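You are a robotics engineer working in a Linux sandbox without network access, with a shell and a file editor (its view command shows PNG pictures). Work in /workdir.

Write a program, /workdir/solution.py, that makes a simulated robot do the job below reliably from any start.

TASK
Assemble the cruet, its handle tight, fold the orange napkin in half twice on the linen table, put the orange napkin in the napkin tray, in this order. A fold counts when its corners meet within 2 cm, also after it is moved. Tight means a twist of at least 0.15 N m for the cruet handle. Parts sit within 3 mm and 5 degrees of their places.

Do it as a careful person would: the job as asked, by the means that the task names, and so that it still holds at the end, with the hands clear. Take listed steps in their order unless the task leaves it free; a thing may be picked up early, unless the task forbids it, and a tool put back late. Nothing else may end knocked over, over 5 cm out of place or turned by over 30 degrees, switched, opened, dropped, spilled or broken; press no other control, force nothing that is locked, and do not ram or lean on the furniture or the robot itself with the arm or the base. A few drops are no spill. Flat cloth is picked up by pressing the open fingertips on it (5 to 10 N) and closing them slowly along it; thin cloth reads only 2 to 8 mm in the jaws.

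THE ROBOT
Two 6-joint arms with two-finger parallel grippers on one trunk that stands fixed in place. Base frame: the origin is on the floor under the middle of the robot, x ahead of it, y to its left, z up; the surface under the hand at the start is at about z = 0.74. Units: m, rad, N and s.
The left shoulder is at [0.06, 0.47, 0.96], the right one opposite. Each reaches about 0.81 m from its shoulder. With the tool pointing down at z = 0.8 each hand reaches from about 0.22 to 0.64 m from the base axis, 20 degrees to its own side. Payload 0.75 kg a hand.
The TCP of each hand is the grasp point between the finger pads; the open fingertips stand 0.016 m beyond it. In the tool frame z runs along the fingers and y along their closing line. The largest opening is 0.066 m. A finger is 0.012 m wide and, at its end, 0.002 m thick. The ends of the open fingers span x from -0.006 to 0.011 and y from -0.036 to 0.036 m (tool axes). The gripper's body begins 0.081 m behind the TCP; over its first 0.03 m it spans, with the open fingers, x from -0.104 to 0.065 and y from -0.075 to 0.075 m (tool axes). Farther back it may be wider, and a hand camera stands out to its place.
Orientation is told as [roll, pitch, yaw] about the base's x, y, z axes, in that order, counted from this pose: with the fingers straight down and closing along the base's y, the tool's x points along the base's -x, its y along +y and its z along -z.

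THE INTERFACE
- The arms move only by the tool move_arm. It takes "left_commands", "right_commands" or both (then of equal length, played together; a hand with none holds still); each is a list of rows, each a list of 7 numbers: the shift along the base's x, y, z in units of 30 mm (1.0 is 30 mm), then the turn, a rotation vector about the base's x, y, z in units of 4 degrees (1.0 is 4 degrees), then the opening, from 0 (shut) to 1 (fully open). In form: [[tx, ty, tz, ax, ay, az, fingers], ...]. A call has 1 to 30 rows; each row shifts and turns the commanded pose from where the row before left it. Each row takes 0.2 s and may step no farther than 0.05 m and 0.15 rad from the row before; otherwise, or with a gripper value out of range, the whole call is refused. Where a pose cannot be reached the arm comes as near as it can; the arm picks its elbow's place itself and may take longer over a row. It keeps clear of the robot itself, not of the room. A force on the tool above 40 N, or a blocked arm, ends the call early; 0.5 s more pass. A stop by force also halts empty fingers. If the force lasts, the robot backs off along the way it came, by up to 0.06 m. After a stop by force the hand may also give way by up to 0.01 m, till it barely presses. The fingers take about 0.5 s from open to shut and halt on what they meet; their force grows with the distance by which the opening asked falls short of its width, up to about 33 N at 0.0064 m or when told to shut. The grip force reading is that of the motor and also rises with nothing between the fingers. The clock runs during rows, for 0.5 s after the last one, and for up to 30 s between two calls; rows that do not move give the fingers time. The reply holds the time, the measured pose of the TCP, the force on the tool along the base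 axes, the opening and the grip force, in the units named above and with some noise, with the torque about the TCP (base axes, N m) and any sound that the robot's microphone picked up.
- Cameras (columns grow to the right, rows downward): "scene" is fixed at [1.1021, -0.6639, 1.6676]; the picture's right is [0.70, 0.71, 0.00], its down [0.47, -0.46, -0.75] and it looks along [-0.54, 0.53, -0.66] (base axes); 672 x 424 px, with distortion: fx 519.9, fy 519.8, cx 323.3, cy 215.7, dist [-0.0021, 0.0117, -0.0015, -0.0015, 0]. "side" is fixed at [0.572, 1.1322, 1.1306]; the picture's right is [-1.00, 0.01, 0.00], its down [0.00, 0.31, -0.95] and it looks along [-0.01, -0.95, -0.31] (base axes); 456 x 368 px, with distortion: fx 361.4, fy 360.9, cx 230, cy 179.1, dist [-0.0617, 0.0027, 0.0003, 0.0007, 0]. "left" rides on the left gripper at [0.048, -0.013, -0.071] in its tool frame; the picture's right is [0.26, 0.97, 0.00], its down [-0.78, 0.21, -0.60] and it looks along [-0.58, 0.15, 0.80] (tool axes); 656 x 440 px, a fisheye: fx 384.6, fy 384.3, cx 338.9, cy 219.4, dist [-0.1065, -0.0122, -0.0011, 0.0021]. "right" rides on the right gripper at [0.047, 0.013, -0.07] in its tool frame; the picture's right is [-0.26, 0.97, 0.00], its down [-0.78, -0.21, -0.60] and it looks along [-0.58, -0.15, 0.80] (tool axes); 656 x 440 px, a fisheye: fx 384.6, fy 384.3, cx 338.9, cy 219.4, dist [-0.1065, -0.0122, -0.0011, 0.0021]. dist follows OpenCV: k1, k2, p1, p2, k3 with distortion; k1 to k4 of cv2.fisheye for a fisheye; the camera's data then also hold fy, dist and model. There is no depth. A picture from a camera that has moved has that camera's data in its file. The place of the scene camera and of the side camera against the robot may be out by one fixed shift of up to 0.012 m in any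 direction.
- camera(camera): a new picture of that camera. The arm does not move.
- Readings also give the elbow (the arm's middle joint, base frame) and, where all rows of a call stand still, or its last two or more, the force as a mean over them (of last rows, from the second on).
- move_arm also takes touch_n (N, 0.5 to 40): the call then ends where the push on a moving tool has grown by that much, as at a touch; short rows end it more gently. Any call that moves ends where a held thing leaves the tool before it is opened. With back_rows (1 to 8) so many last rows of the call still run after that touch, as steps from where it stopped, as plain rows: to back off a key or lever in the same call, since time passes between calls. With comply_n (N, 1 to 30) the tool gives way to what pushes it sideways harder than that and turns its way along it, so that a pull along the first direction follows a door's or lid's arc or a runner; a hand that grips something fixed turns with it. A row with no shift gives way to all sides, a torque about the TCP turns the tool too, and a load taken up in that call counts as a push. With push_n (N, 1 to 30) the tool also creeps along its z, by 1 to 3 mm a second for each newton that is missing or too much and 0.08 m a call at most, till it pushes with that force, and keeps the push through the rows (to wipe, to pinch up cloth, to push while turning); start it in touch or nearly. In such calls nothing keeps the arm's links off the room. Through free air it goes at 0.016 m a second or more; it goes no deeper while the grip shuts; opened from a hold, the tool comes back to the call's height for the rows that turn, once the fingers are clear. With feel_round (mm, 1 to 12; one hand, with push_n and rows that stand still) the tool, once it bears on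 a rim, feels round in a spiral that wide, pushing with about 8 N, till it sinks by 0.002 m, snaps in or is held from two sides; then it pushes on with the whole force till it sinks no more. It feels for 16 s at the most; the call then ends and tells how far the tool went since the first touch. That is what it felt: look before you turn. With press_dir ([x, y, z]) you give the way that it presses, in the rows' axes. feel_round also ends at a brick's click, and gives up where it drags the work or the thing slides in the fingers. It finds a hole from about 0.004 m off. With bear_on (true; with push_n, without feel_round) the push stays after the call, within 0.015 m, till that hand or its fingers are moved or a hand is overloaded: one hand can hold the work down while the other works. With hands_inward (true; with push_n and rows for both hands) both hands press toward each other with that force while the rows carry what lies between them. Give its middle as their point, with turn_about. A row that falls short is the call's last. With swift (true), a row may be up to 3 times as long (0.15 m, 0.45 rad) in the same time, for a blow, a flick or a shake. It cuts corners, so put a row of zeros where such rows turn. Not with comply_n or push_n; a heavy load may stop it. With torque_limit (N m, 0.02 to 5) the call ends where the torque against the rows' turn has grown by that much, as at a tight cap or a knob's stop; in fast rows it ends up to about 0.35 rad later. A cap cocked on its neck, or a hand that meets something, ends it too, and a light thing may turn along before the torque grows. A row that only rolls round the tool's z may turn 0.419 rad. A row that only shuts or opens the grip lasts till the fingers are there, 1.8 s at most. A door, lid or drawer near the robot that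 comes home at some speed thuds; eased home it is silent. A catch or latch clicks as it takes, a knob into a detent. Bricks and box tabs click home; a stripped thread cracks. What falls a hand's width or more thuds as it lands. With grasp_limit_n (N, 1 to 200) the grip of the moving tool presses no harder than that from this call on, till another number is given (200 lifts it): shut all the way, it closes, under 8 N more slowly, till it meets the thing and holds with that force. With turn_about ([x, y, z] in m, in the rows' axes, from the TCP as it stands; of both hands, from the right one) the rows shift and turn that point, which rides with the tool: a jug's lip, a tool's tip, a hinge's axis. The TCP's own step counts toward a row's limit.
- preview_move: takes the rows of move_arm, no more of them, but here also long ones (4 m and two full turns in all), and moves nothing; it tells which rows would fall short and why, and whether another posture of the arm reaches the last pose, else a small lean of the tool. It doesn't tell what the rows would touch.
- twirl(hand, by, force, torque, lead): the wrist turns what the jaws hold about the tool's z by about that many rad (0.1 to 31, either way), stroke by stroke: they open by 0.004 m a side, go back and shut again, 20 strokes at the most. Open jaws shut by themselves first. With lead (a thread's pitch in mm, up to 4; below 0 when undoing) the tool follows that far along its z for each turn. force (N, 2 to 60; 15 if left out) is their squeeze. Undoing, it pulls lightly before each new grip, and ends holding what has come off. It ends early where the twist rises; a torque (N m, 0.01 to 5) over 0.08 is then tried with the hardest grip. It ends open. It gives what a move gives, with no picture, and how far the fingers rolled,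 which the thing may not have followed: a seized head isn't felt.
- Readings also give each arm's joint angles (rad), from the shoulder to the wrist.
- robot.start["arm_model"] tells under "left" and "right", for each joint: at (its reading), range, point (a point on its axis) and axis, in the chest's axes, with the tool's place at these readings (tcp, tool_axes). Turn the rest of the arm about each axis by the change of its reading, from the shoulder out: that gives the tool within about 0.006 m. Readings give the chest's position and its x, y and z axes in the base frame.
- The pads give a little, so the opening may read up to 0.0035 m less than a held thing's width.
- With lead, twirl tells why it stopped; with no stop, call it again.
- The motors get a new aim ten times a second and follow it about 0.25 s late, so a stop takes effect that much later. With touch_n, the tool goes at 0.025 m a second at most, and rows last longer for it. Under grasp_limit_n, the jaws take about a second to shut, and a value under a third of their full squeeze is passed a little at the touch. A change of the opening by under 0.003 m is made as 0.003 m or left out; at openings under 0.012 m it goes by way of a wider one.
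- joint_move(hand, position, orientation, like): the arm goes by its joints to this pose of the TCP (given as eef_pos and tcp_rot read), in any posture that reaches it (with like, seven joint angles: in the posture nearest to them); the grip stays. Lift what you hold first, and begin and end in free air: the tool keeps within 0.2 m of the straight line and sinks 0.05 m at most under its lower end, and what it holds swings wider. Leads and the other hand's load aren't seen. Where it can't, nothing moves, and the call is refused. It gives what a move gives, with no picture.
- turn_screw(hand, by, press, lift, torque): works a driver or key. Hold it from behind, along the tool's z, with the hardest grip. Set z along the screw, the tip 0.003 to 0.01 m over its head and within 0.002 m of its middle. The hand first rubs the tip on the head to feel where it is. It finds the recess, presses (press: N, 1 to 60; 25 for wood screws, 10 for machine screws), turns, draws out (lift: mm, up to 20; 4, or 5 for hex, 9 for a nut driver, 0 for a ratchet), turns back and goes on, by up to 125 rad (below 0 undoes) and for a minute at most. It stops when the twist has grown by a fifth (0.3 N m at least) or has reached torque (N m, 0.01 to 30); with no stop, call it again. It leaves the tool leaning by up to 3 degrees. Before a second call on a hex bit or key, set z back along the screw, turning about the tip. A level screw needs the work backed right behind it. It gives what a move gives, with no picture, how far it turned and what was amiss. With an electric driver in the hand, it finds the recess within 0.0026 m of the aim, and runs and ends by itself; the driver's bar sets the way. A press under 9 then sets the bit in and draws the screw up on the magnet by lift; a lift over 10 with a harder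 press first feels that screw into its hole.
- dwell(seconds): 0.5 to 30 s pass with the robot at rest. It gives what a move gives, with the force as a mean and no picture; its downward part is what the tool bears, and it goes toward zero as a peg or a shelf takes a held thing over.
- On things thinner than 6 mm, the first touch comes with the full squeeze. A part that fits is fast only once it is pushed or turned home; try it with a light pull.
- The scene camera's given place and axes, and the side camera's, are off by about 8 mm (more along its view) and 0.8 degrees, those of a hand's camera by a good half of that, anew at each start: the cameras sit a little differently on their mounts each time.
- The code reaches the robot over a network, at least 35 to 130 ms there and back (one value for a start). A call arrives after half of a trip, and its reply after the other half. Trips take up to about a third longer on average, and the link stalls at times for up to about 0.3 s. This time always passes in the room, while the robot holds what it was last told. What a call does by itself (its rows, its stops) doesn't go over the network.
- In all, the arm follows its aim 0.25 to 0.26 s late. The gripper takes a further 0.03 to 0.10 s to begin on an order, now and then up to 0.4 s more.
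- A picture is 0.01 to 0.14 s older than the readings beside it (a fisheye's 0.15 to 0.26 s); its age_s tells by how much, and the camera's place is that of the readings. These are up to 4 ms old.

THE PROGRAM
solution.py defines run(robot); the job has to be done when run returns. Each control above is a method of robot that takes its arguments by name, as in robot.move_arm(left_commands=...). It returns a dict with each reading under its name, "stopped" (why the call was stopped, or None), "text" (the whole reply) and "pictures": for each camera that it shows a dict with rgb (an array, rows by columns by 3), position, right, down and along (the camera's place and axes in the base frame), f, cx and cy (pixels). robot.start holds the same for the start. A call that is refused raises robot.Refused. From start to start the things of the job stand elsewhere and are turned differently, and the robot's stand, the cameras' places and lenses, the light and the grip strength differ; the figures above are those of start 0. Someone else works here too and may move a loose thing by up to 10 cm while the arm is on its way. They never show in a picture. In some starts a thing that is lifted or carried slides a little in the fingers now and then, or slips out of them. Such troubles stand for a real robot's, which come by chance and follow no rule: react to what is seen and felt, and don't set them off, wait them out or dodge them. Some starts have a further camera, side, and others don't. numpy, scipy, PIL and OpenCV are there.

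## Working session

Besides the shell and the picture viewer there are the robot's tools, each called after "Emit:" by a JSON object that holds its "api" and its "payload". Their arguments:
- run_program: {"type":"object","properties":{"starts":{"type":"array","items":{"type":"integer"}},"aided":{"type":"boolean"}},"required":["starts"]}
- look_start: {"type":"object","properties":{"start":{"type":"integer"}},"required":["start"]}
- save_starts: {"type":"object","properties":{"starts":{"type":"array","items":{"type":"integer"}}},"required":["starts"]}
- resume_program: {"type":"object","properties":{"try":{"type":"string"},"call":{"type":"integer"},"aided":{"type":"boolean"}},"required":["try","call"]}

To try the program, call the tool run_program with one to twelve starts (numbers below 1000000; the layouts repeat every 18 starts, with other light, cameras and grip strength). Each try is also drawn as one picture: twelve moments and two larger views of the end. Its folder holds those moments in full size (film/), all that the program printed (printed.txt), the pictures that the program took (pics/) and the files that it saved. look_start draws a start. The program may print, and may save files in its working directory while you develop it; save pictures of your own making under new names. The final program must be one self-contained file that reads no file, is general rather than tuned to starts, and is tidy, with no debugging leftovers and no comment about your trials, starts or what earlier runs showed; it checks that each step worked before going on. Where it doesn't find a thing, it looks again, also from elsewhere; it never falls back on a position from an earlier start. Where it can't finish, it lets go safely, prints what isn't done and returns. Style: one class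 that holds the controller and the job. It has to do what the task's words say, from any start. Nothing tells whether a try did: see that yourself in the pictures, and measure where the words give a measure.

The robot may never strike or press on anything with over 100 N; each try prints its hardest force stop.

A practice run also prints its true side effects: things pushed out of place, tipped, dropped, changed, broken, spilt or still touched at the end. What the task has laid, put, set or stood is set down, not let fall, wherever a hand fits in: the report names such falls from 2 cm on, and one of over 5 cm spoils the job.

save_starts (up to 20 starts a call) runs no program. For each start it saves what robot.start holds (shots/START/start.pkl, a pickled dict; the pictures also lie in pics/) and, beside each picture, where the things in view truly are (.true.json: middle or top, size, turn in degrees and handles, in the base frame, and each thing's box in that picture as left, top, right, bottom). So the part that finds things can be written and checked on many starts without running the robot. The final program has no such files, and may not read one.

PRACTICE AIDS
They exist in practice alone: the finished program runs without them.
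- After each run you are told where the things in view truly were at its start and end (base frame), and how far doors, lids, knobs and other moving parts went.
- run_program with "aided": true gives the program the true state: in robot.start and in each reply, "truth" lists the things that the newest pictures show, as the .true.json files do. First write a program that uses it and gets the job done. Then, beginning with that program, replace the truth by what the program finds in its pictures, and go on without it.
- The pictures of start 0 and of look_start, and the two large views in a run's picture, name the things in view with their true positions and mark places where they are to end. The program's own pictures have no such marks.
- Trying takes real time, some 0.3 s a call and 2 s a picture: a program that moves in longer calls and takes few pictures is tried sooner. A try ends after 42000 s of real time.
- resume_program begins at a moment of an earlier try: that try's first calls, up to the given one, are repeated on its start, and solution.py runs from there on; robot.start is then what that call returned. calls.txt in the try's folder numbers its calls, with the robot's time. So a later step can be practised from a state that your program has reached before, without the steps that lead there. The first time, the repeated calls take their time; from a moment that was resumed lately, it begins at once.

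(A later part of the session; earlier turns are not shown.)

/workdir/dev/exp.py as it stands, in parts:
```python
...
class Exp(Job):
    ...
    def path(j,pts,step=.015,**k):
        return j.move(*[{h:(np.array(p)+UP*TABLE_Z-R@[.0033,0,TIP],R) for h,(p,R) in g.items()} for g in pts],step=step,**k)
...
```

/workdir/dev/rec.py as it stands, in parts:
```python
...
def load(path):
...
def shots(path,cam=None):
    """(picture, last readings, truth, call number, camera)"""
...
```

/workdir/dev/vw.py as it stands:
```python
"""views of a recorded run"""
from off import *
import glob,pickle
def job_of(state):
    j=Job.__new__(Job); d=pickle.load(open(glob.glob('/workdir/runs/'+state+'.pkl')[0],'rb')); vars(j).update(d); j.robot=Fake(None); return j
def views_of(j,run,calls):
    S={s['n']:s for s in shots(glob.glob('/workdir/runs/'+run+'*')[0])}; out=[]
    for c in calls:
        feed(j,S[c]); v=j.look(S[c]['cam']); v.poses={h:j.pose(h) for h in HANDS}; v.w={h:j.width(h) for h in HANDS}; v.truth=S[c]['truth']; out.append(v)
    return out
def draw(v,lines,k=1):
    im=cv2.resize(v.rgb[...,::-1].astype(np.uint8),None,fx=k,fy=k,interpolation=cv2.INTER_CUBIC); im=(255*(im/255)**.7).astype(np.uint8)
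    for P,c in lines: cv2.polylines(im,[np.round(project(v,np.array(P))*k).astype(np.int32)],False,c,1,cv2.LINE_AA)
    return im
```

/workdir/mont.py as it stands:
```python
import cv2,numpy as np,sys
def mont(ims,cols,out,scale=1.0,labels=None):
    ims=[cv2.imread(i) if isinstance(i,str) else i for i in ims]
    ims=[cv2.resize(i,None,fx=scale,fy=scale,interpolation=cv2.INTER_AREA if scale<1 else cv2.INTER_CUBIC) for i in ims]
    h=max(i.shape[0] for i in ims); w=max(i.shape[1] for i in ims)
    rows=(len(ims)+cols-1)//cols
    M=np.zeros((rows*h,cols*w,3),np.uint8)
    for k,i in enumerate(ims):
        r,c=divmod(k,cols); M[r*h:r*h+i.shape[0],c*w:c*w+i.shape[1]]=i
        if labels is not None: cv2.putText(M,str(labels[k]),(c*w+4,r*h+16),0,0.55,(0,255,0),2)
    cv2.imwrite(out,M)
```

```bash
cd /workdir && cat tmp/lg.py tmp/top.py tmp/pick.py; cat > tmp/tc.py <<'E'
# true corners over calls: run lo hi
import sys,pickle,numpy as np
r,lo,hi=sys.argv[1],int(sys.argv[2]),int(sys.argv[3])
sys.path[:0]=['/workdir/dev','/workdir']
E
cat dev/exp.py | head -80
```

```text
import sys,re; sys.path[:0]=['/workdir/dev','/workdir']
from vw import *
def i(v): return str(np.round(np.array(v)*1e3).astype(int).tolist()).replace(', ',',')
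# usage: lg.py run lo hi hands
r,lo,hi,H=sys.argv[1],int(sys.argv[2]),int(sys.argv[3]),sys.argv[4]; d=glob.glob('runs/'+r+'*')[0]; j=job_of([f for f in glob.glob(d+'/*.pkl') if 'log' not in f][0][5:-4])
for name,kw,q in load(d):
    if name=='move_arm' and lo<=q['n']<=hi:
        j.reading=q; print(q['n'],*[f"{h[0]}{len(kw[h+'_commands'])} {i(j.tips(h)-UP*.74)} F{i(np.array(q[h+'_wrist_force'])/1e3)} w{q[h+'_grip_width']*1e3:.1f}"+(f" T{q[h+'_wrist_torque'][2]} q6 {j.angles(h)[5]:.2f}" if 'T' in H else '') for h in HANDS if h[0] in H and h+'_commands' in kw],(q['stopped'] or '')[11:50])
import sys; sys.path[:0]=['/workdir/dev','/workdir']
from vw import *
from mont import mont
# usage: top.py cols x,y,half,px run:call,call ... -> rectified (x up, y left) with true corners
x,y,half,px=map(float,sys.argv[2].split(',')); ims=[];L=[]
for a in sys.argv[3:]:
    r,cs=a.split(':'); d=glob.glob('/workdir/runs/'+r+'*')[0]; st=[f for f in glob.glob(d+'/*.pkl') if 'log' not in f][0]; j=job_of(st[14:-4]); A=shots(d)
    cs=[int(c) if c[0].isdigit() else [s for s in A if s['cam'][0]==c[0]][-int(c[1:] or 1)]['n'] for c in cs.split(',')]
    for c,v in zip(cs,views_of(j,r,cs)):
        step=2*half/px; g=level_grid(np.array([x,y,.742]),half,step)[::-1,::-1]; im=np.ascontiguousarray(sample(v.rgb,project(v,g))[...,::-1]).astype(np.uint8)
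        for t in v.truth or []:
            for k,p in enumerate(t.get('own_corners',[])): cv2.circle(im,(int((g[0,0,1]-p[1])/step),int((g[0,0,0]-p[0])/step)),2,[(255,0,0),(0,255,0),(0,0,0),(255,255,255)][k],-1)
        ims.append(im); L.append(f'{r} {c} {v.camera[0]}')
mont(ims,int(sys.argv[1]),'/workdir/tmp/m.png',1.,L)
import sys,glob,cv2,os; sys.path[:0]=['/workdir','/workdir/dev']
from mont import mont; from rec import *
# usage: pick.py cols scale run:call,call ...
ims=[]; L=[]
for a in sys.argv[3:]:
    r,cs=a.split(':'); d=glob.glob('/workdir/runs/'+r+'*')[0]; S={s['n']:s for s in shots(d)}
    for c in cs.split(','): s=S[int(c)]; ims.append(cv2.resize(s['pic']['rgb'][...,::-1].copy(),(656,440))); L.append(f"{r} {c} {s['cam']}")
mont(ims,int(sys.argv[1]),'/workdir/tmp/m.png',float(sys.argv[2]),L)
"""dev helpers for experiments"""
import sys; sys.path[:0]=['/workdir/dev','/workdir']
from rec import Rec
import pickle,glob
from job import *
np.set_printoptions(precision=3,suppress=True,linewidth=200)
def leaning(hand,p,closing,lean):
    """closing: yaw of closing line (0 = along y); lean about the closing line, + = fingers point along +x of that yaw"""
    return turn(UP*closing)@turn([0,-lean,0])@FINGERS_DOWN
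class Exp(Job):
    def __init__(s,robot,state=None):
        sys.stdout=open('out.txt','w',buffering=1)
        if state and robot.start['t']>0:
            s.robot=Rec(robot); d=pickle.load(open(glob.glob('/workdir/runs/'+state+'.pkl')[0],'rb')); s.robot.n=d.pop('n'); vars(s).update(d)
        else: super().__init__(Rec(robot))
    def save(s,tag):
        pickle.dump(dict({k:v for k,v in vars(s).items() if k not in('robot','sightings') and not callable(v)},n=s.robot.n,sightings=[]),open(f'{tag}.pkl','wb')); print('SAVED',tag,'call',s.robot.n)
    def calibrate_arms(s):
        r=super().calibrate_arms(); print('calib',r,*[np.degrees(a.read.rest-a.true.rest).round(1) for a in s.arms.values()],[(v.camera[0],len(n)) for v,n,_ in s.sightings]); return r
    def sh(s,l,hands=HANDS):
        r=s.reading
        print(f'[{s.robot.n}]',l,'t',r['t'],r['stopped'] or '',*[f"{h[0].upper()} {s.pose(h)[0]} F{r[h+'_wrist_force']} w{r[h+'_grip_width']} g{r[h+'_grasp_force']}" for h in hands],
              *[x for x in r['text'].split('\n') if not x.startswith(('left_','right_','chest','t:','left joints allow','right joints allow','stopped'))])
    def pics(s,*cams):
        for c in cams: s.robot.camera(camera=c)
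    def nap(s,l=''):
        s.robot.camera(camera='scene'); t=s.robot.true('orange napkin')
        print('   napkin',l,(np.array(t['own_corners'])*1000-[0,0,740]).round().astype(int).tolist(),{k:v for k,v in t.items() if k not in('name','box','corners','own_corners','centre')})
        return np.array(t['own_corners'])
    def pinch0(j,goals,w=.04,n=7):
        H=list(goals)
        def at(z): return {h:(at_height(p,TABLE_Z+z)-R[:,2]*TIP,R) for h,(p,R) in goals.items()}
        for h in H: j.arms[h].opening=w
        j.move(at(.12),at(.04)); j.move(at(.006),step=.008)
        j.stay(H,8,push_n=n); j.sh('push',H); j.pics(*H)
        rows=[[0]*6+[x/OPENING] for x in np.linspace(w,0,8)]+[[0]*7]*2
        j.reading=j.robot.move_arm(push_n=n,**{h+'_commands':rows for h in H})
        for h in H: j.arms[h].opening=0; j.arms[h].aim=j.read_pose(h)
        j.sh('shut',H); j.pics(*H)
    def tips(j,goals,step=.015):
        j.move({h:(np.array(p)+UP*TABLE_Z-R@[.0033,0,TIP],R) for h,(p,R) in goals.items()},step=step)
    def pinch1(j,goals,w=.044,n=7,shift=None,k=5):
        H=list(goals)
        for h in H: j.arms[h].opening=w
        j.tips({h:(at_height(p,.06),R) for h,(p,R) in goals.items()},.035); j.tips({h:(at_height(p,.005),R) for h,(p,R) in goals.items()},.01)
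        j.stay(H,6,push_n=n); j.sh('push',H); j.pics(*H)
        rows={h+'_commands':[[*((shift or {}).get(h,np.zeros(3))/k/.03),0,0,0,x/OPENING] for x in np.linspace(w,0,k+1)[1:]]+[[0]*7]*2 for h in H}
        j.reading=j.robot.move_arm(push_n=n,**rows)
        for h in H: j.arms[h].opening=0; j.arms[h].aim=j.read_pose(h)
        j.sh('shut',H); j.pics(*H)
    def path(j,pts,step=.015,**k):
        return j.move(*[{h:(np.array(p)+UP*TABLE_Z-R@[.0033,0,TIP],R) for h,(p,R) in g.items()} for g in pts],step=step,**k)
    def tip(j,h):
        p,R=j.pose(h); return p+R@[.0033,0,TIP]-UP*TABLE_Z
    def spin(j,c,r=.1,a0=0,a1=np.pi/2,c1=None):
        c1=c if c1 is None else c1
        def at(a,z):
            g={}
            for h in HANDS:
                p=c+(c1-c)*(a-a0)/(a1-a0)+SIDE[h]*r*bearing(a+np.pi/2); d=p-[.06,.47*SIDE[h],0]
                g[h]=(p+UP*z,pointing_down(heading(d),np.arcsin(max(.15,(norm(d)-.56)/.216))))
            return g
        for h in HANDS: j.arms[h].opening=.012
        j.path([at(a0,.06)],.03); j.path([at(a0,.006)],.01); j.stay(HANDS,6,push_n=4); j.sh('push'); z={h:j.tip(h)[2] for h in HANDS}
        for k in range(2):
            A=a0+(a1-a0)*(k+np.arange(1,7)/6)/2
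            j.path([{h:(p+UP*z[h],R) for h,(p,R) in at(a,0).items()} for a in A],.008,push_n=4); j.sh('spin'); j.nap()
        j.path([at(a1,.08)],.02); j.pics('left','right'); j.nap()
```

```bash
cd /workdir && cat > tmp/tc.py <<'E'
# true corners over calls: run lo hi
import sys; sys.path[:0]=['/workdir/dev','/workdir']
from vw import *
def i(v): return str(np.round(np.array(v)*1e3).astype(int).tolist()).replace(', ',',')
r,lo,hi=sys.argv[1],int(sys.argv[2]),int(sys.argv[3]); d=glob.glob('runs/'+r+'*')[0]; last=None
for s in shots(d):
    if lo<=s['n']<=hi:
        for t in s.get('truth') or []:
            if 'own_corners' in t and 'orange' in t['name']:
                x=i(np.array(t['own_corners'])-UP*.74)+' top'+i(t['top_z']-.74)
                print(s['n'],s['cam'][0],x if x!=last else '='); last=x
E
python3 tmp/tc.py 143_start20 380 402; python3 tmp/lg.py 143_start20 380 396 lr; python3 tmp/tc.py 143_start22 306 326
```

```text
383 s [[307,-1,379],[587,-215,372],[591,-207,20],[307,3,24]] top379
385 s [[404,116,221],[683,-97,207],[607,-209,1],[315,-10,1]] top221
386 l =
387 r =
389 s [[348,26,66],[638,-170,61],[607,-212,1],[311,-15,1]] top66
390 l =
391 r =
393 s [[331,-9,47],[624,-200,39],[597,-240,1],[293,-55,1]] top47
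396 s [[312,-39,2],[611,-219,1],[593,-243,1],[293,-56,1]] top5
400 s =
401 l =
402 r =
380 l3 [396,147,132] F[6,-10,-3] w1.6 r3 [396,-173,131] F[6,7,-4] w1.6 
381 l30 [328,-7,350] F[-8,18,-11] w1.6 r30 [586,-193,349] F[-19,-7,-10] w1.6 
382 l2 [328,-7,350] F[-8,18,-12] w1.6 r2 [586,-193,349] F[-20,-7,-11] w1.6 
384 l22 [426,114,190] F[2,-3,4] w1.6 r22 [686,-68,191] F[-20,-9,0] w1.6 
388 l20 [370,32,35] F[-7,16,2] w1.6 r20 [633,-146,39] F[-17,-6,1] w1.6 
392 l5 [349,-9,15] F[-7,14,2] w1.6 r5 [617,-181,13] F[-15,-7,3] w1.6 
394 l8 [337,-25,16] F[-9,19,2] w40.0 r8 [606,-199,18] F[22,10,-6] w40.4 
395 l7 [336,-30,101] F[0,1,-6] w40.0 r7 [602,-201,102] F[3,2,-6] w40.4 
309 s [[313,10,376],[586,-211,374],[595,-205,21],[312,6,23]] top377
311 s [[410,125,215],[685,-93,207],[611,-193,1],[320,2,1]] top216
312 l =
313 r =
315 s [[350,33,62],[639,-165,59],[614,-189,1],[318,1,1]] top62
316 l =
317 r [[350,33,61],[639,-165,59],[614,-189,1],[318,1,1]] top61
319 s [[332,12,43],[620,-188,40],[614,-189,1],[316,-1,1]] top43
322 s [[319,-8,1],[605,-207,1],[612,-190,1],[316,-1,1]] top18
326 s =
```

```bash
cd /workdir && cat tmp/zc.py; python3 tmp/top.py 4 0.5,-0.05,0.25,330 143_start20:389,393,396,401 143_start22:311,315,319,322
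```

```text
import sys,glob,cv2; sys.path[:0]=['/workdir','/workdir/dev']
import numpy as np
from mont import mont; from rec import *
# usage: zc.py cols size run:call,call ... -> crops round the orange patch
ims=[]; L=[]; Z=int(sys.argv[2])
for a in sys.argv[3:]:
    r,cs=a.split(':'); d=glob.glob('/workdir/runs/'+r+'*')[0]; A=shots(d); S={s['n']:s for s in A}
    for c in cs.split(','):
        s=S[int(c)] if c[0].isdigit() else [x for x in A if x['cam'][0]==c[0]][-int(c[1:] or 1)]
        im=s['pic']['rgb']; h=cv2.cvtColor(cv2.GaussianBlur(im,(0,0),1.5),cv2.COLOR_RGB2HSV); m=((h[...,0]<12)&(h[...,0]>1)&(h[...,1]>125)&(h[...,2]>110)).astype(np.uint8)
        n,l,st,_=cv2.connectedComponentsWithStats(cv2.morphologyEx(m,cv2.MORPH_OPEN,np.ones((5,5))))
        x,y,w,hh=st[1+st[1:,4].argmax(),:4] if n>1 else (0,0,im.shape[1],im.shape[0]); R=int(max(w,hh)*.62)+8
        ims.append(cv2.resize(cv2.getRectSubPix(im[...,::-1].copy(),(2*R,2*R),(float(x+w/2),float(y+hh/2))),(Z,Z),interpolation=cv2.INTER_CUBIC)); L.append(f"{r} {s['n']} {s['cam'][0]}")
mont(ims,int(sys.argv[1]),'/workdir/tmp/m.png',1.,L)
```

View /workdir/tmp/m.png

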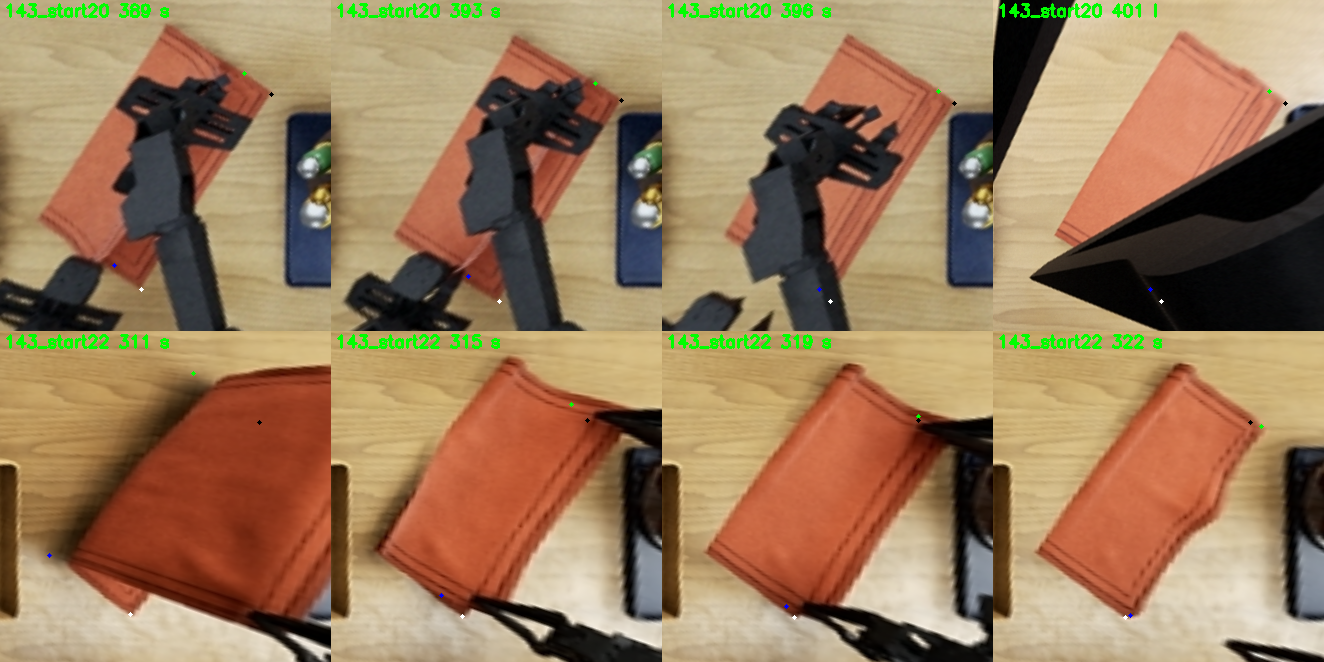

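```bash
cd /workdir && python3 tmp/top.py 4 0.5,-0.02,0.29,330 143_start29:216,237 143_start22:252,270,309,312,313,326; python3 tmp/lg.py 143_start29 220 236 lr;  python3 tmp/lg.py 143_start22 238 270 lr
```

```text
220 l17 [615,102,70] F[-18,13,2] w15.1 r17 [586,-167,70] F[-20,-11,1] w14.6 
224 l3 [619,99,24] F[-8,4,4] w15.1 r3 [587,-168,20] F[-16,-8,3] w14.6 
225 l6 [618,100,11] F[-14,9,4] w15.1 
226 l5 [620,99,6] F[-12,8,6] w15.1 
227 r6 [588,-168,10] F[-20,-11,4] w14.6 
228 r5 [592,-168,2] F[4,2,3] w14.4 
229 r2 [592,-168,2] F[5,2,2] w14.4 
230 l21 [667,118,7] F[-19,9,8] w15.1 r21 [668,-143,6] F[19,12,-5] w14.6 
231 l7 [667,119,92] F[-1,1,-5] w15.1 r7 [669,-142,93] F[8,5,-5] w14.6 
232 l12 [298,241,230] F[8,-6,1] w15.1 r12 [299,-241,229] F[8,7,1] w14.6 
238 l4 [526,135,19] F[2,-2,3] w14.8 r4 [571,-135,15] F[-7,-5,3] w14.8 
239 l6 [525,136,6] F[-9,6,4] w14.8 
240 l6 [527,134,11] F[-4,3,2] w14.8 
241 l5 [526,135,1] F[-11,7,6] w14.8 
242 l2 [528,134,1] F[1,-1,6] w14.8 
243 r6 [575,-132,11] F[-17,-11,4] w14.8 
244 r6 [573,-131,12] F[-7,-4,3] w14.8 
245 r5 [574,-131,3] F[-16,-10,6] w14.8 
246 r2 [576,-130,3] F[-4,-2,5] w14.8 
247 l21 [668,124,8] F[0,0,4] w14.8 r21 [667,-144,4] F[19,10,-6] w14.8 
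248 l7 [667,123,93] F[0,0,-6] w14.8 r7 [668,-145,90] F[1,1,-6] w14.8 
249 l12 [299,242,229] F[8,-5,2] w14.8 r12 [297,-241,231] F[7,6,1] w14.8 
255 l1 [296,245,232] F[-5,5,-4] w14.8 r1 [293,-244,233] F[-5,-4,-2] w14.8 
256 l16 [593,125,71] F[-18,12,1] w14.8 r16 [602,-147,71] F[-17,-9,0] w14.8 
260 l4 [592,124,17] F[2,-2,3] w14.8 r4 [602,-147,17] F[0,1,3] w14.8 
261 l6 [592,124,10] F[-18,12,3] w14.8 
262 l5 [595,122,3] F[-1,1,3] w14.8 
263 r6 [604,-146,11] F[-17,-10,4] w14.8 
264 r5 [606,-145,3] F[-10,-8,6] w14.8 
265 l21 [668,122,4] F[-19,11,7] w14.8 r21 [668,-142,5] F[18,11,-4] w14.8 
266 l7 [668,121,88] F[2,-1,-6] w14.8 r7 [669,-142,89] F[0,1,-5] w14.8 
267 l12 [299,240,228] F[7,-6,1] w14.8 r12 [297,-241,228] F[7,6,2] w14.8 
```

View /workdir/tmp/m.png

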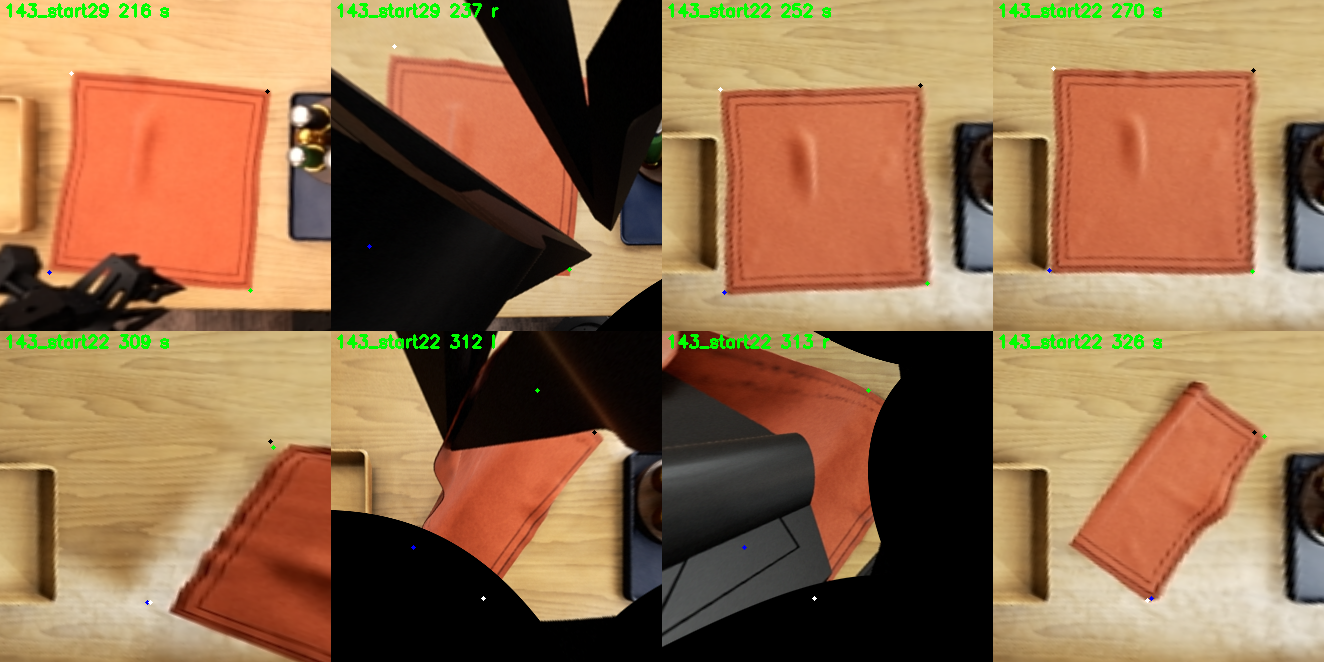

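```bash
cd /workdir && for d in runs/122_* runs/142_* runs/143_*; do echo $d $(sed -n '/SAVED.*cruet /,/SAVED take/p' $d/out.txt | grep found | sed 's/found \[//;s/\],\[[-0-9]*,[-0-9]*\],\[[-0-9]*,[-0-9]*\]\] size.*yaw/]/;s/fill.*//'); done; cat src/40_see.py | sed -n '/^def cloth_/,/^def square_rim/p'
```

```text
runs/122_start11 [228] [310,178],[282,-172] -0.1 [246] [366,196],[284,-148] -0.24
runs/122_start12 [218] [324,186],[308,-166] -0.06 [235] [366,196],[310,-154] -0.15
runs/122_start15 [248] [244,166],[262,-188] 0.04 [264] [372,196],[270,-132] -0.2
runs/122_start16 [231] [288,166],[306,-186] 0.03 [247] [364,192],[306,-158] -0.17
runs/122_start2 [161] [292,146],[286,-212] -0.02 [175] [344,166],[348,-192] -0.07
runs/122_start4 [230] [210,122],[270,-226] 0.16 [247] [366,190],[282,-146] -0.15
runs/142_start19 [225] [258,160],[232,-192] -0.09 [244] [348,164],[340,-192] -0.08
runs/142_start21 [238] [254,150],[236,-206] -0.06 [258] [350,166],[342,-190] -0.04
runs/142_start23 [229] [298,138],[316,-216] 0.03 [249] [356,164],[348,-190] -0.01
runs/142_start27 [233] [320,130],[340,-222] 0.04 [253] [348,146],[360,-204] 0.0 [269] [342,138],[360,-208] 0.02 [291] [342,140],[362,-210] 0.02
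runs/142_start30 [234] [322,186],[308,-168] -0.05 [255] [354,176],[348,-174] -0.02
runs/142_start34 [230] [288,166],[306,-188] 0.03 [253] [350,164],[348,-186] 0.02
runs/143_start18 [225] [270,176],[278,-174] 0.0 [245] [306,154],[332,-196] 0.05 [265] [348,166],[348,-184] 0.0
runs/143_start20 [299] [292,144],[288,-212] -0.03 [318] [324,158],[318,-196] -0.03 [338] [354,162],[352,-194] -0.02
runs/143_start22 [232] [210,122],[270,-226] 0.16 [254] [276,154],[290,-200] 0.02 [272] [314,166],[312,-188] -0.01
runs/143_start27 [227] [318,128],[338,-220] 0.04 [247] [346,142],[356,-208] 0.01
runs/143_start29 [218] [308,172],[270,-170] -0.13
runs/143_start30 [235] [320,184],[308,-170] -0.05 [254] [350,180],[338,-176] -0.04
```

```bash
cd /workdir && python3 tmp/lg.py 143_start27 233 240 lr; python3 tmp/lg.py 143_start27 251 296 lr; cat src/40_see.py | grep -n "^def "; python3 tmp/pick.py 3 0.66 143_start27:260,263,266,271,284,294
```

```text
233 l4 [633,109,17] F[-14,9,3] w15.2 r4 [649,-164,18] F[0,0,4] w14.4 
234 l6 [635,105,11] F[-20,13,3] w15.2 
235 l6 [634,108,10] F[-14,10,4] w15.2 
236 l5 [636,107,5] F[-16,9,8] w15.2 
237 r6 [652,-161,11] F[-18,-9,4] w14.4 
238 r6 [650,-164,8] F[-12,-6,3] w14.4 
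239 r5 [652,-162,4] F[-10,-4,5] w14.4 
240 l21 [666,118,6] F[-14,7,7] w15.2 r21 [669,-147,4] F[-20,-11,7] w14.4 
251 l4 [361,-32,13] F[3,-6,3] w44.4 
252 l6 [364,-35,12] F[-7,14,2] w44.4 
253 l6 [364,-35,13] F[-1,3,4] w44.4 
254 l6 [363,-32,9] F[-3,5,2] w44.4 
255 l5 [363,-33,3] F[-10,17,8] w44.4 
256 l12 [362,-35,2] F[-8,15,5] w1.9 
258 l8 [372,-31,61] F[10,-11,-5] w1.9 
259 r7 [339,-180,62] F[-6,-7,3] w65.9 
261 r9 [355,-64,22] F[-2,-7,6] w54.8 
262 r15 [367,-61,21] F[5,6,-3] w54.4 row 5 (right hand): the force on the to
264 r21 [380,-154,36] F[3,6,-8] w54.8 
266 r5 [384,-144,33] F[-3,-7,5] w54.8 
267 r12 [364,-143,16] F[2,2,4] w0.0 
269 r7 [358,-137,104] F[0,-1,-7] w0.0 
270 r8 [330,-173,67] F[-6,-7,1] w65.9 
272 r9 [350,-54,30] F[-3,-7,5] w55.1 
273 r15 [382,-136,35] F[3,9,-8] w55.1 
275 r6 [377,-150,27] F[2,6,-5] w55.1 
277 r12 [361,-149,14] F[2,2,4] w1.9 
279 l3 [373,-30,60] F[-1,2,0] w59.9 
280 l7 [372,-30,134] F[-1,1,-6] w59.9 
281 l14 [320,147,92] F[7,-8,-3] w59.9 
282 r10 [388,-109,168] F[-10,-9,-2] w1.9 
283 l3 [323,107,51] F[-4,10,3] w65.9 
285 l10 [363,-39,24] F[-9,20,19] w65.1 
286 l19 [377,78,27] F[2,-10,-3] w65.9 
288 l5 [374,90,27] F[2,-9,-4] w65.9 
290 l5 [372,101,27] F[1,-9,-4] w65.9 
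292 l5 [369,112,27] F[1,-11,-3] w65.9 
294 l5 [370,111,27] F[0,-4,2] w65.5 row 4 (left hand): the force on the too
295 l12 [359,98,14] F[3,-2,4] w1.9 Traceback (most recent call last):
  File "/workdir/tmp/pick.py", line 7, in <module>
    for c in cs.split(','): s=S[int(c)]; ims.append(cv2.resize(s['pic']['rgb'][...,::-1].copy(),(656,440))); L.append(f"{r} {c} {s['cam']}")
                              ~^^^^^^^^
KeyError: 266
```

View /workdir/tmp/m.png

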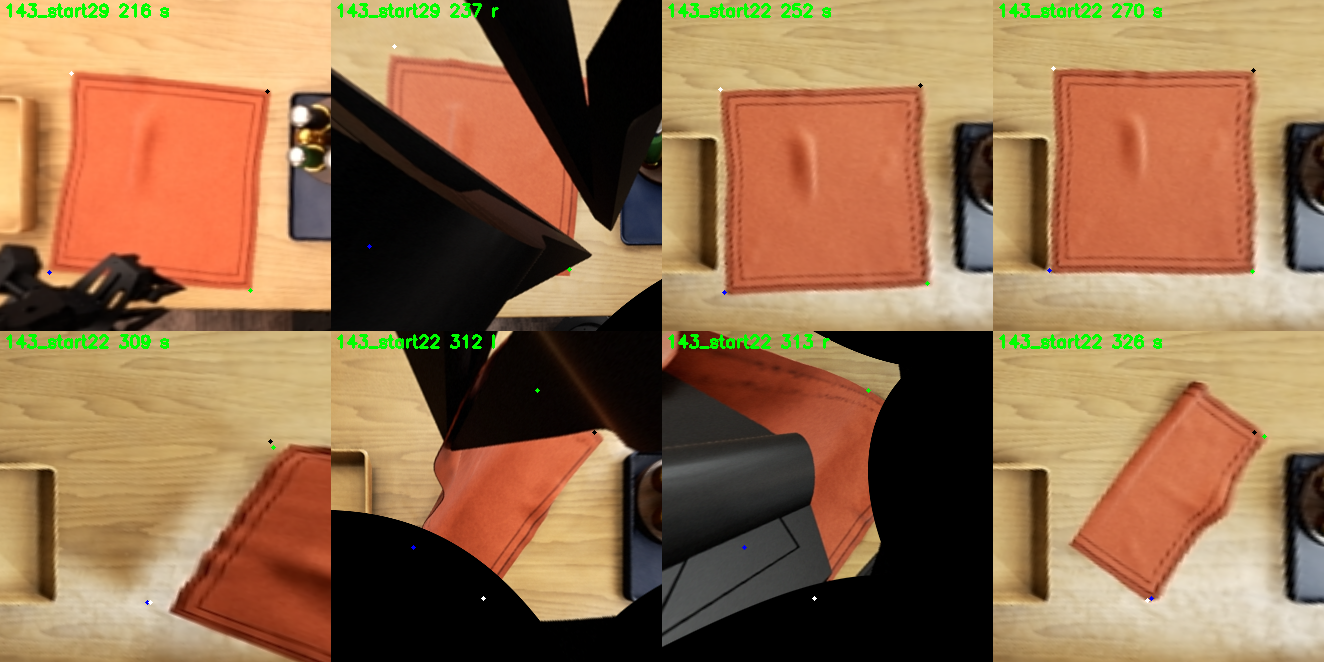

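```bash
cd /workdir && for d in runs/14[0-3]_*; do echo $d; grep -B3 "## fold2" $d/out.txt | grep -v '!!\|SAVED' | tail -3 | cut -c1-150| sed 's/^\[[0-9]*\]//;s/moved.*true//' | tr '\n' ' '; echo;  grep "## tray" $d/out.txt | cut -c7-; done; python3 - <<'E'
import pickle,glob,numpy as np
for f in sorted(glob.glob('/workdir/shots/*/start.pkl'),key=lambda f:int(f.split('/')[-2])):
    s=pickle.load(open(f,'rb')); print(f.split('/')[-2],np.round(s['pictures']['scene']['position'],2),end='; ')
E
```

```text
runs/140_start15
 fit 1.35  1[-3,3] 2[-4,-1]  drop w[20,20] r 0[-6,2,-34] 3[-8,2,-33] at[-23,37,11] l  at[-24,150,8] [[4,3,2],[3,-2,1]]  ## fold2 span 0.122 3-2[4,13] 0-2[4,10] 1-2[0,4] z [4,1,1,5] gap 14 top 23 
## tray 3-2[4,10] 0-2[6,10] 1-2[2,6] z [8,6,6,9] gap 12 top 32
runs/141_start11
 fit 0.98  1[-3,6] 2[-8,0]  drop w[20,20] r 0[0,-1,-32] 3[-6,-1,-32] at[-22,35,10] l  at[-21,156,8] [[5,5,1],[0,0,1]]  ## fold2 span 0.128 3-2[2,5] 0-2[2,6] 1-2[5,5] z [3,1,1,4] gap 7 top 20 
## tray 3-2[-5,5] 0-2[-1,9] 1-2[4,6] z [8,6,6,9] gap 10 top 25
runs/142_start19
 fit 1.06  1[-2,1] 2[0,2]  drop w[19,19] r 0[8,-4,-42] 3[6,-1,-37] at[-22,28,7] l  at[-20,136,14] [[0,0,1],[2,2,1]]  ## fold2 span 0.116 3-2[-2,-13] 0-2[2,-16] 1-2[-1,-1] z [1,1,1,2] gap 16 top 17 
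## tray 3-2[-8,-2] 0-2[0,-1] 1-2[0,1] z [8,7,6,9] gap 9 top 21
runs/142_start21
 fit 1.10  1[-3,6] 2[-3,7]  drop w[20,24] r 0[-6,3,-31] 3[-9,3,-30] at[-24,30,9] l  at[-24,145,6] [[2,4,1],[3,5,1]]  ## fold2 span 0.121 3-2[-1,6] 0-2[2,5] 1-2[0,-1] z [2,2,1,3] gap 7 top 17 
## tray 3-2[-5,8] 0-2[2,10] 1-2[1,2] z [8,6,6,9] gap 10 top 25
runs/142_start23
 fit 1.16  1[-5,0] 2[-6,1]  drop w[21,18] r 0[3,1,-31] 3[1,3,-30] at[-23,30,8] l  at[-23,144,6] [[-1,2,1],[-2,3,1]]  ## fold2 span 0.117 3-2[0,-3] 0-2[1,0] 1-2[2,0] z [3,2,1,3] gap 4 top 15 
## tray 3-2[-4,5] 0-2[1,8] 1-2[2,2] z [8,6,6,9] gap 8 top 21
runs/142_start27

runs/142_start30
 fit 1.14  1[0,0] 2[-5,6]  drop w[18,18] r 0[-8,-2,-31] 3[-23,-4,-17] at[-24,29,8] l  at[-25,160,7] [[1,0,1],[-4,5,1]]  ## fold2 span 0.136 3-2[5,29] 0-2[8,4] 1-2[6,-4] z [3,1,1,4] gap 34 top 19 
## tray 3-2[5,31] 0-2[8,12] 1-2[5,1] z [9,6,6,9] gap 32 top 28
runs/142_start34
 fit 1.14  1[-6,3] 2[-5,2]  drop w[19,19] r 0[-4,1,-32] 3[-4,4,-30] at[-23,29,8] l  at[-25,149,9] [[-5,2,2],[-4,2,1]]  ## fold2 span 0.125 3-2[2,5] 0-2[5,5] 1-2[-1,1] z [3,2,1,4] gap 7 top 17 
## tray 3-2[-3,8] 0-2[3,7] 1-2[-1,2] z [8,7,6,9] gap 9 top 21
runs/143_start18
 fit 1.24  1[1,3] 2[3,2]  drop w[17,20] r 0[-10,-3,-33] 3[-10,-2,-35] at[-23,31,9] l  at[-23,151,7] [[6,0,2],[8,-1,1]]  ## fold2 span 0.126 3-2[2,11] 0-2[3,12] 1-2[-2,0] z [3,2,1,3] gap 13 top 20 
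## tray 3-2[2,11] 0-2[6,14] 1-2[0,4] z [8,7,6,9] gap 15 top 21
runs/143_start20
 fit 1.03  1[-2,27] 2[-3,-2]  drop w[16,16] r 0[-15,-1,-16] 3[-3,0,-33] at[-22,29,8] l  at[-23,173,11] [[3,25,2],[2,-4,1]]  ## fold2 span 0.149 3-2[0,6] 0-2[-8,32] 1-2[-4,29] z [3,2,1,1] gap 33 top 26 
## tray 3-2[-3,2] 0-2[-4,26] 1-2[1,20] z [8,6,26,23] gap 32 top 38
runs/143_start22
 fit 1.14  1[-3,4] 2[-6,22]  drop w[22,22] r 0[-12,-3,-26] 3[-13,-2,-27] at[-22,29,10] l  at[-22,148,11] [[2,1,3],[-1,21,0]]  ## fold2 span 0.125 3-2[7,-7] 0-2[6,-9] 1-2[6,-18] z [4,2,1,7] gap 19 top 20 
## tray 3-2[1,30] 0-2[6,28] 1-2[7,12] z [9,6,6,10] gap 30 top 26
runs/143_start27
 fit 1.10  1[-15,2] 2[-2,1]  drop w[22,22] r 0[-13,0,-22] 3[-4,2,-30] at[-23,32,10] l  at[-23,161,9] [[-11,0,2],[1,-1,1]]  ## fold2 span 0.136 3-2[4,24] 0-2[3,29] 1-2[-12,-1] z [4,2,1,4] gap 34 top 27 
## tray 3-2[7,22] 0-2[12,28] 1-2[-10,1] z [9,7,6,9] gap 35 top 30
runs/143_start29

runs/143_start30
 fit 1.13  1[-11,0] 2[-1,4]  drop w[16,18] r 0[-11,0,-29] at[-25,31,11] l  at[-21,146,12] [[-6,-2,1],[6,2,1]]  ## fold2 span 0.122 3-2[-225,178] 0-2[7,18] 1-2[-8,-4] z [5,1,1,1] gap 287 top 30 
0 [ 1.1  -0.66  1.67]; 1 [1.49 0.05 1.49]; 2 [ 1.21 -0.11  1.82]; 3 [ 1.09 -0.64  1.69]; 4 [1.11 0.69 1.59]; 5 [1.12 0.22 1.86]; 6 [1.27 0.06 1.77]; 7 [1.35 0.33 1.6 ]; 8 [1.21 0.29 1.78]; 9 [ 1.41 -0.02  1.62]; 10 [1.34 0.43 1.56]; 11 [1.41 1.   2.29]; 12 [1.48 0.69 1.81]; 13 [1.2  0.31 1.77]; 14 [1.34 0.18 1.67]; 15 [ 1.42 -0.02  1.6 ]; 16 [ 1.17 -0.09  1.86]; 17 [1.34 0.03 1.7 ]; 
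```

```bash
cd /workdir && grep -n "def cloth_votes" src/*.py; sed -n '/^def orangeness/,$p' src/20_geom.py | head -5; grep -n "^def " src/20_geom.py | tr '\n' ' ' | cut -c1-2500
```

```text
src/20_geom.py:272:def cloth_votes(view, grid):
1:def turn(vector): 5:def turn_vector(matrix): 9:def norm(vector): 13:def unit(vector): 17:def at_height(point, z): 21:def heading(vector): 25:def bearing(yaw): 29:def pointing_down(yaw, lean=0.0): 34:def pitched(hand, yaw, pitch, lean=0.0, spin=0.0): 41:def upper_side(tool): 46:def off(frame, ahead, left=0.0, height=CLOTH_Z - TABLE_Z): 51:def viewpoint(target, height, yaw, back): 56:def forward(chain, angles): 67:def overreach(chain, pose, stretch): 74:def inverse(chain, pose, angles): 88:def with_errors(chain, errors): 97:def joint_lead(chain, angles, senses): 109:def between(start, end, count): 115:def project(view, points): 131:def sample(image, pixels): 137:def level_grid(centre, half, step): 143:def unhidden(points, eye, solids): 157:def outline(shape, eye): 175:def edge_normals(view, points, tangents): 181:def find_edges(image, pixels, normals, reach, weights=None): 199:def fit_shape(view, shape, pose, spread, slack, others=(), prior=None): 237:def circle_score(view, grid, radius, width): 252:def peaks(score, count): 259:def coloured(rgb, colour): 272:def cloth_votes(view, grid): 285:def largest_patch(mask): 296:def cloth_corner(view, near, inward, radius): 325:def cloth_slopes(view, grid): 332:def fit_edges(views, frame, path, radius, swing): 351:def inward_ways(corners, index): 355:def cloth_outline(views, facing): 368:def nearest_quarter(yaw, facing): 373:def square_rim(views, near): 
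```

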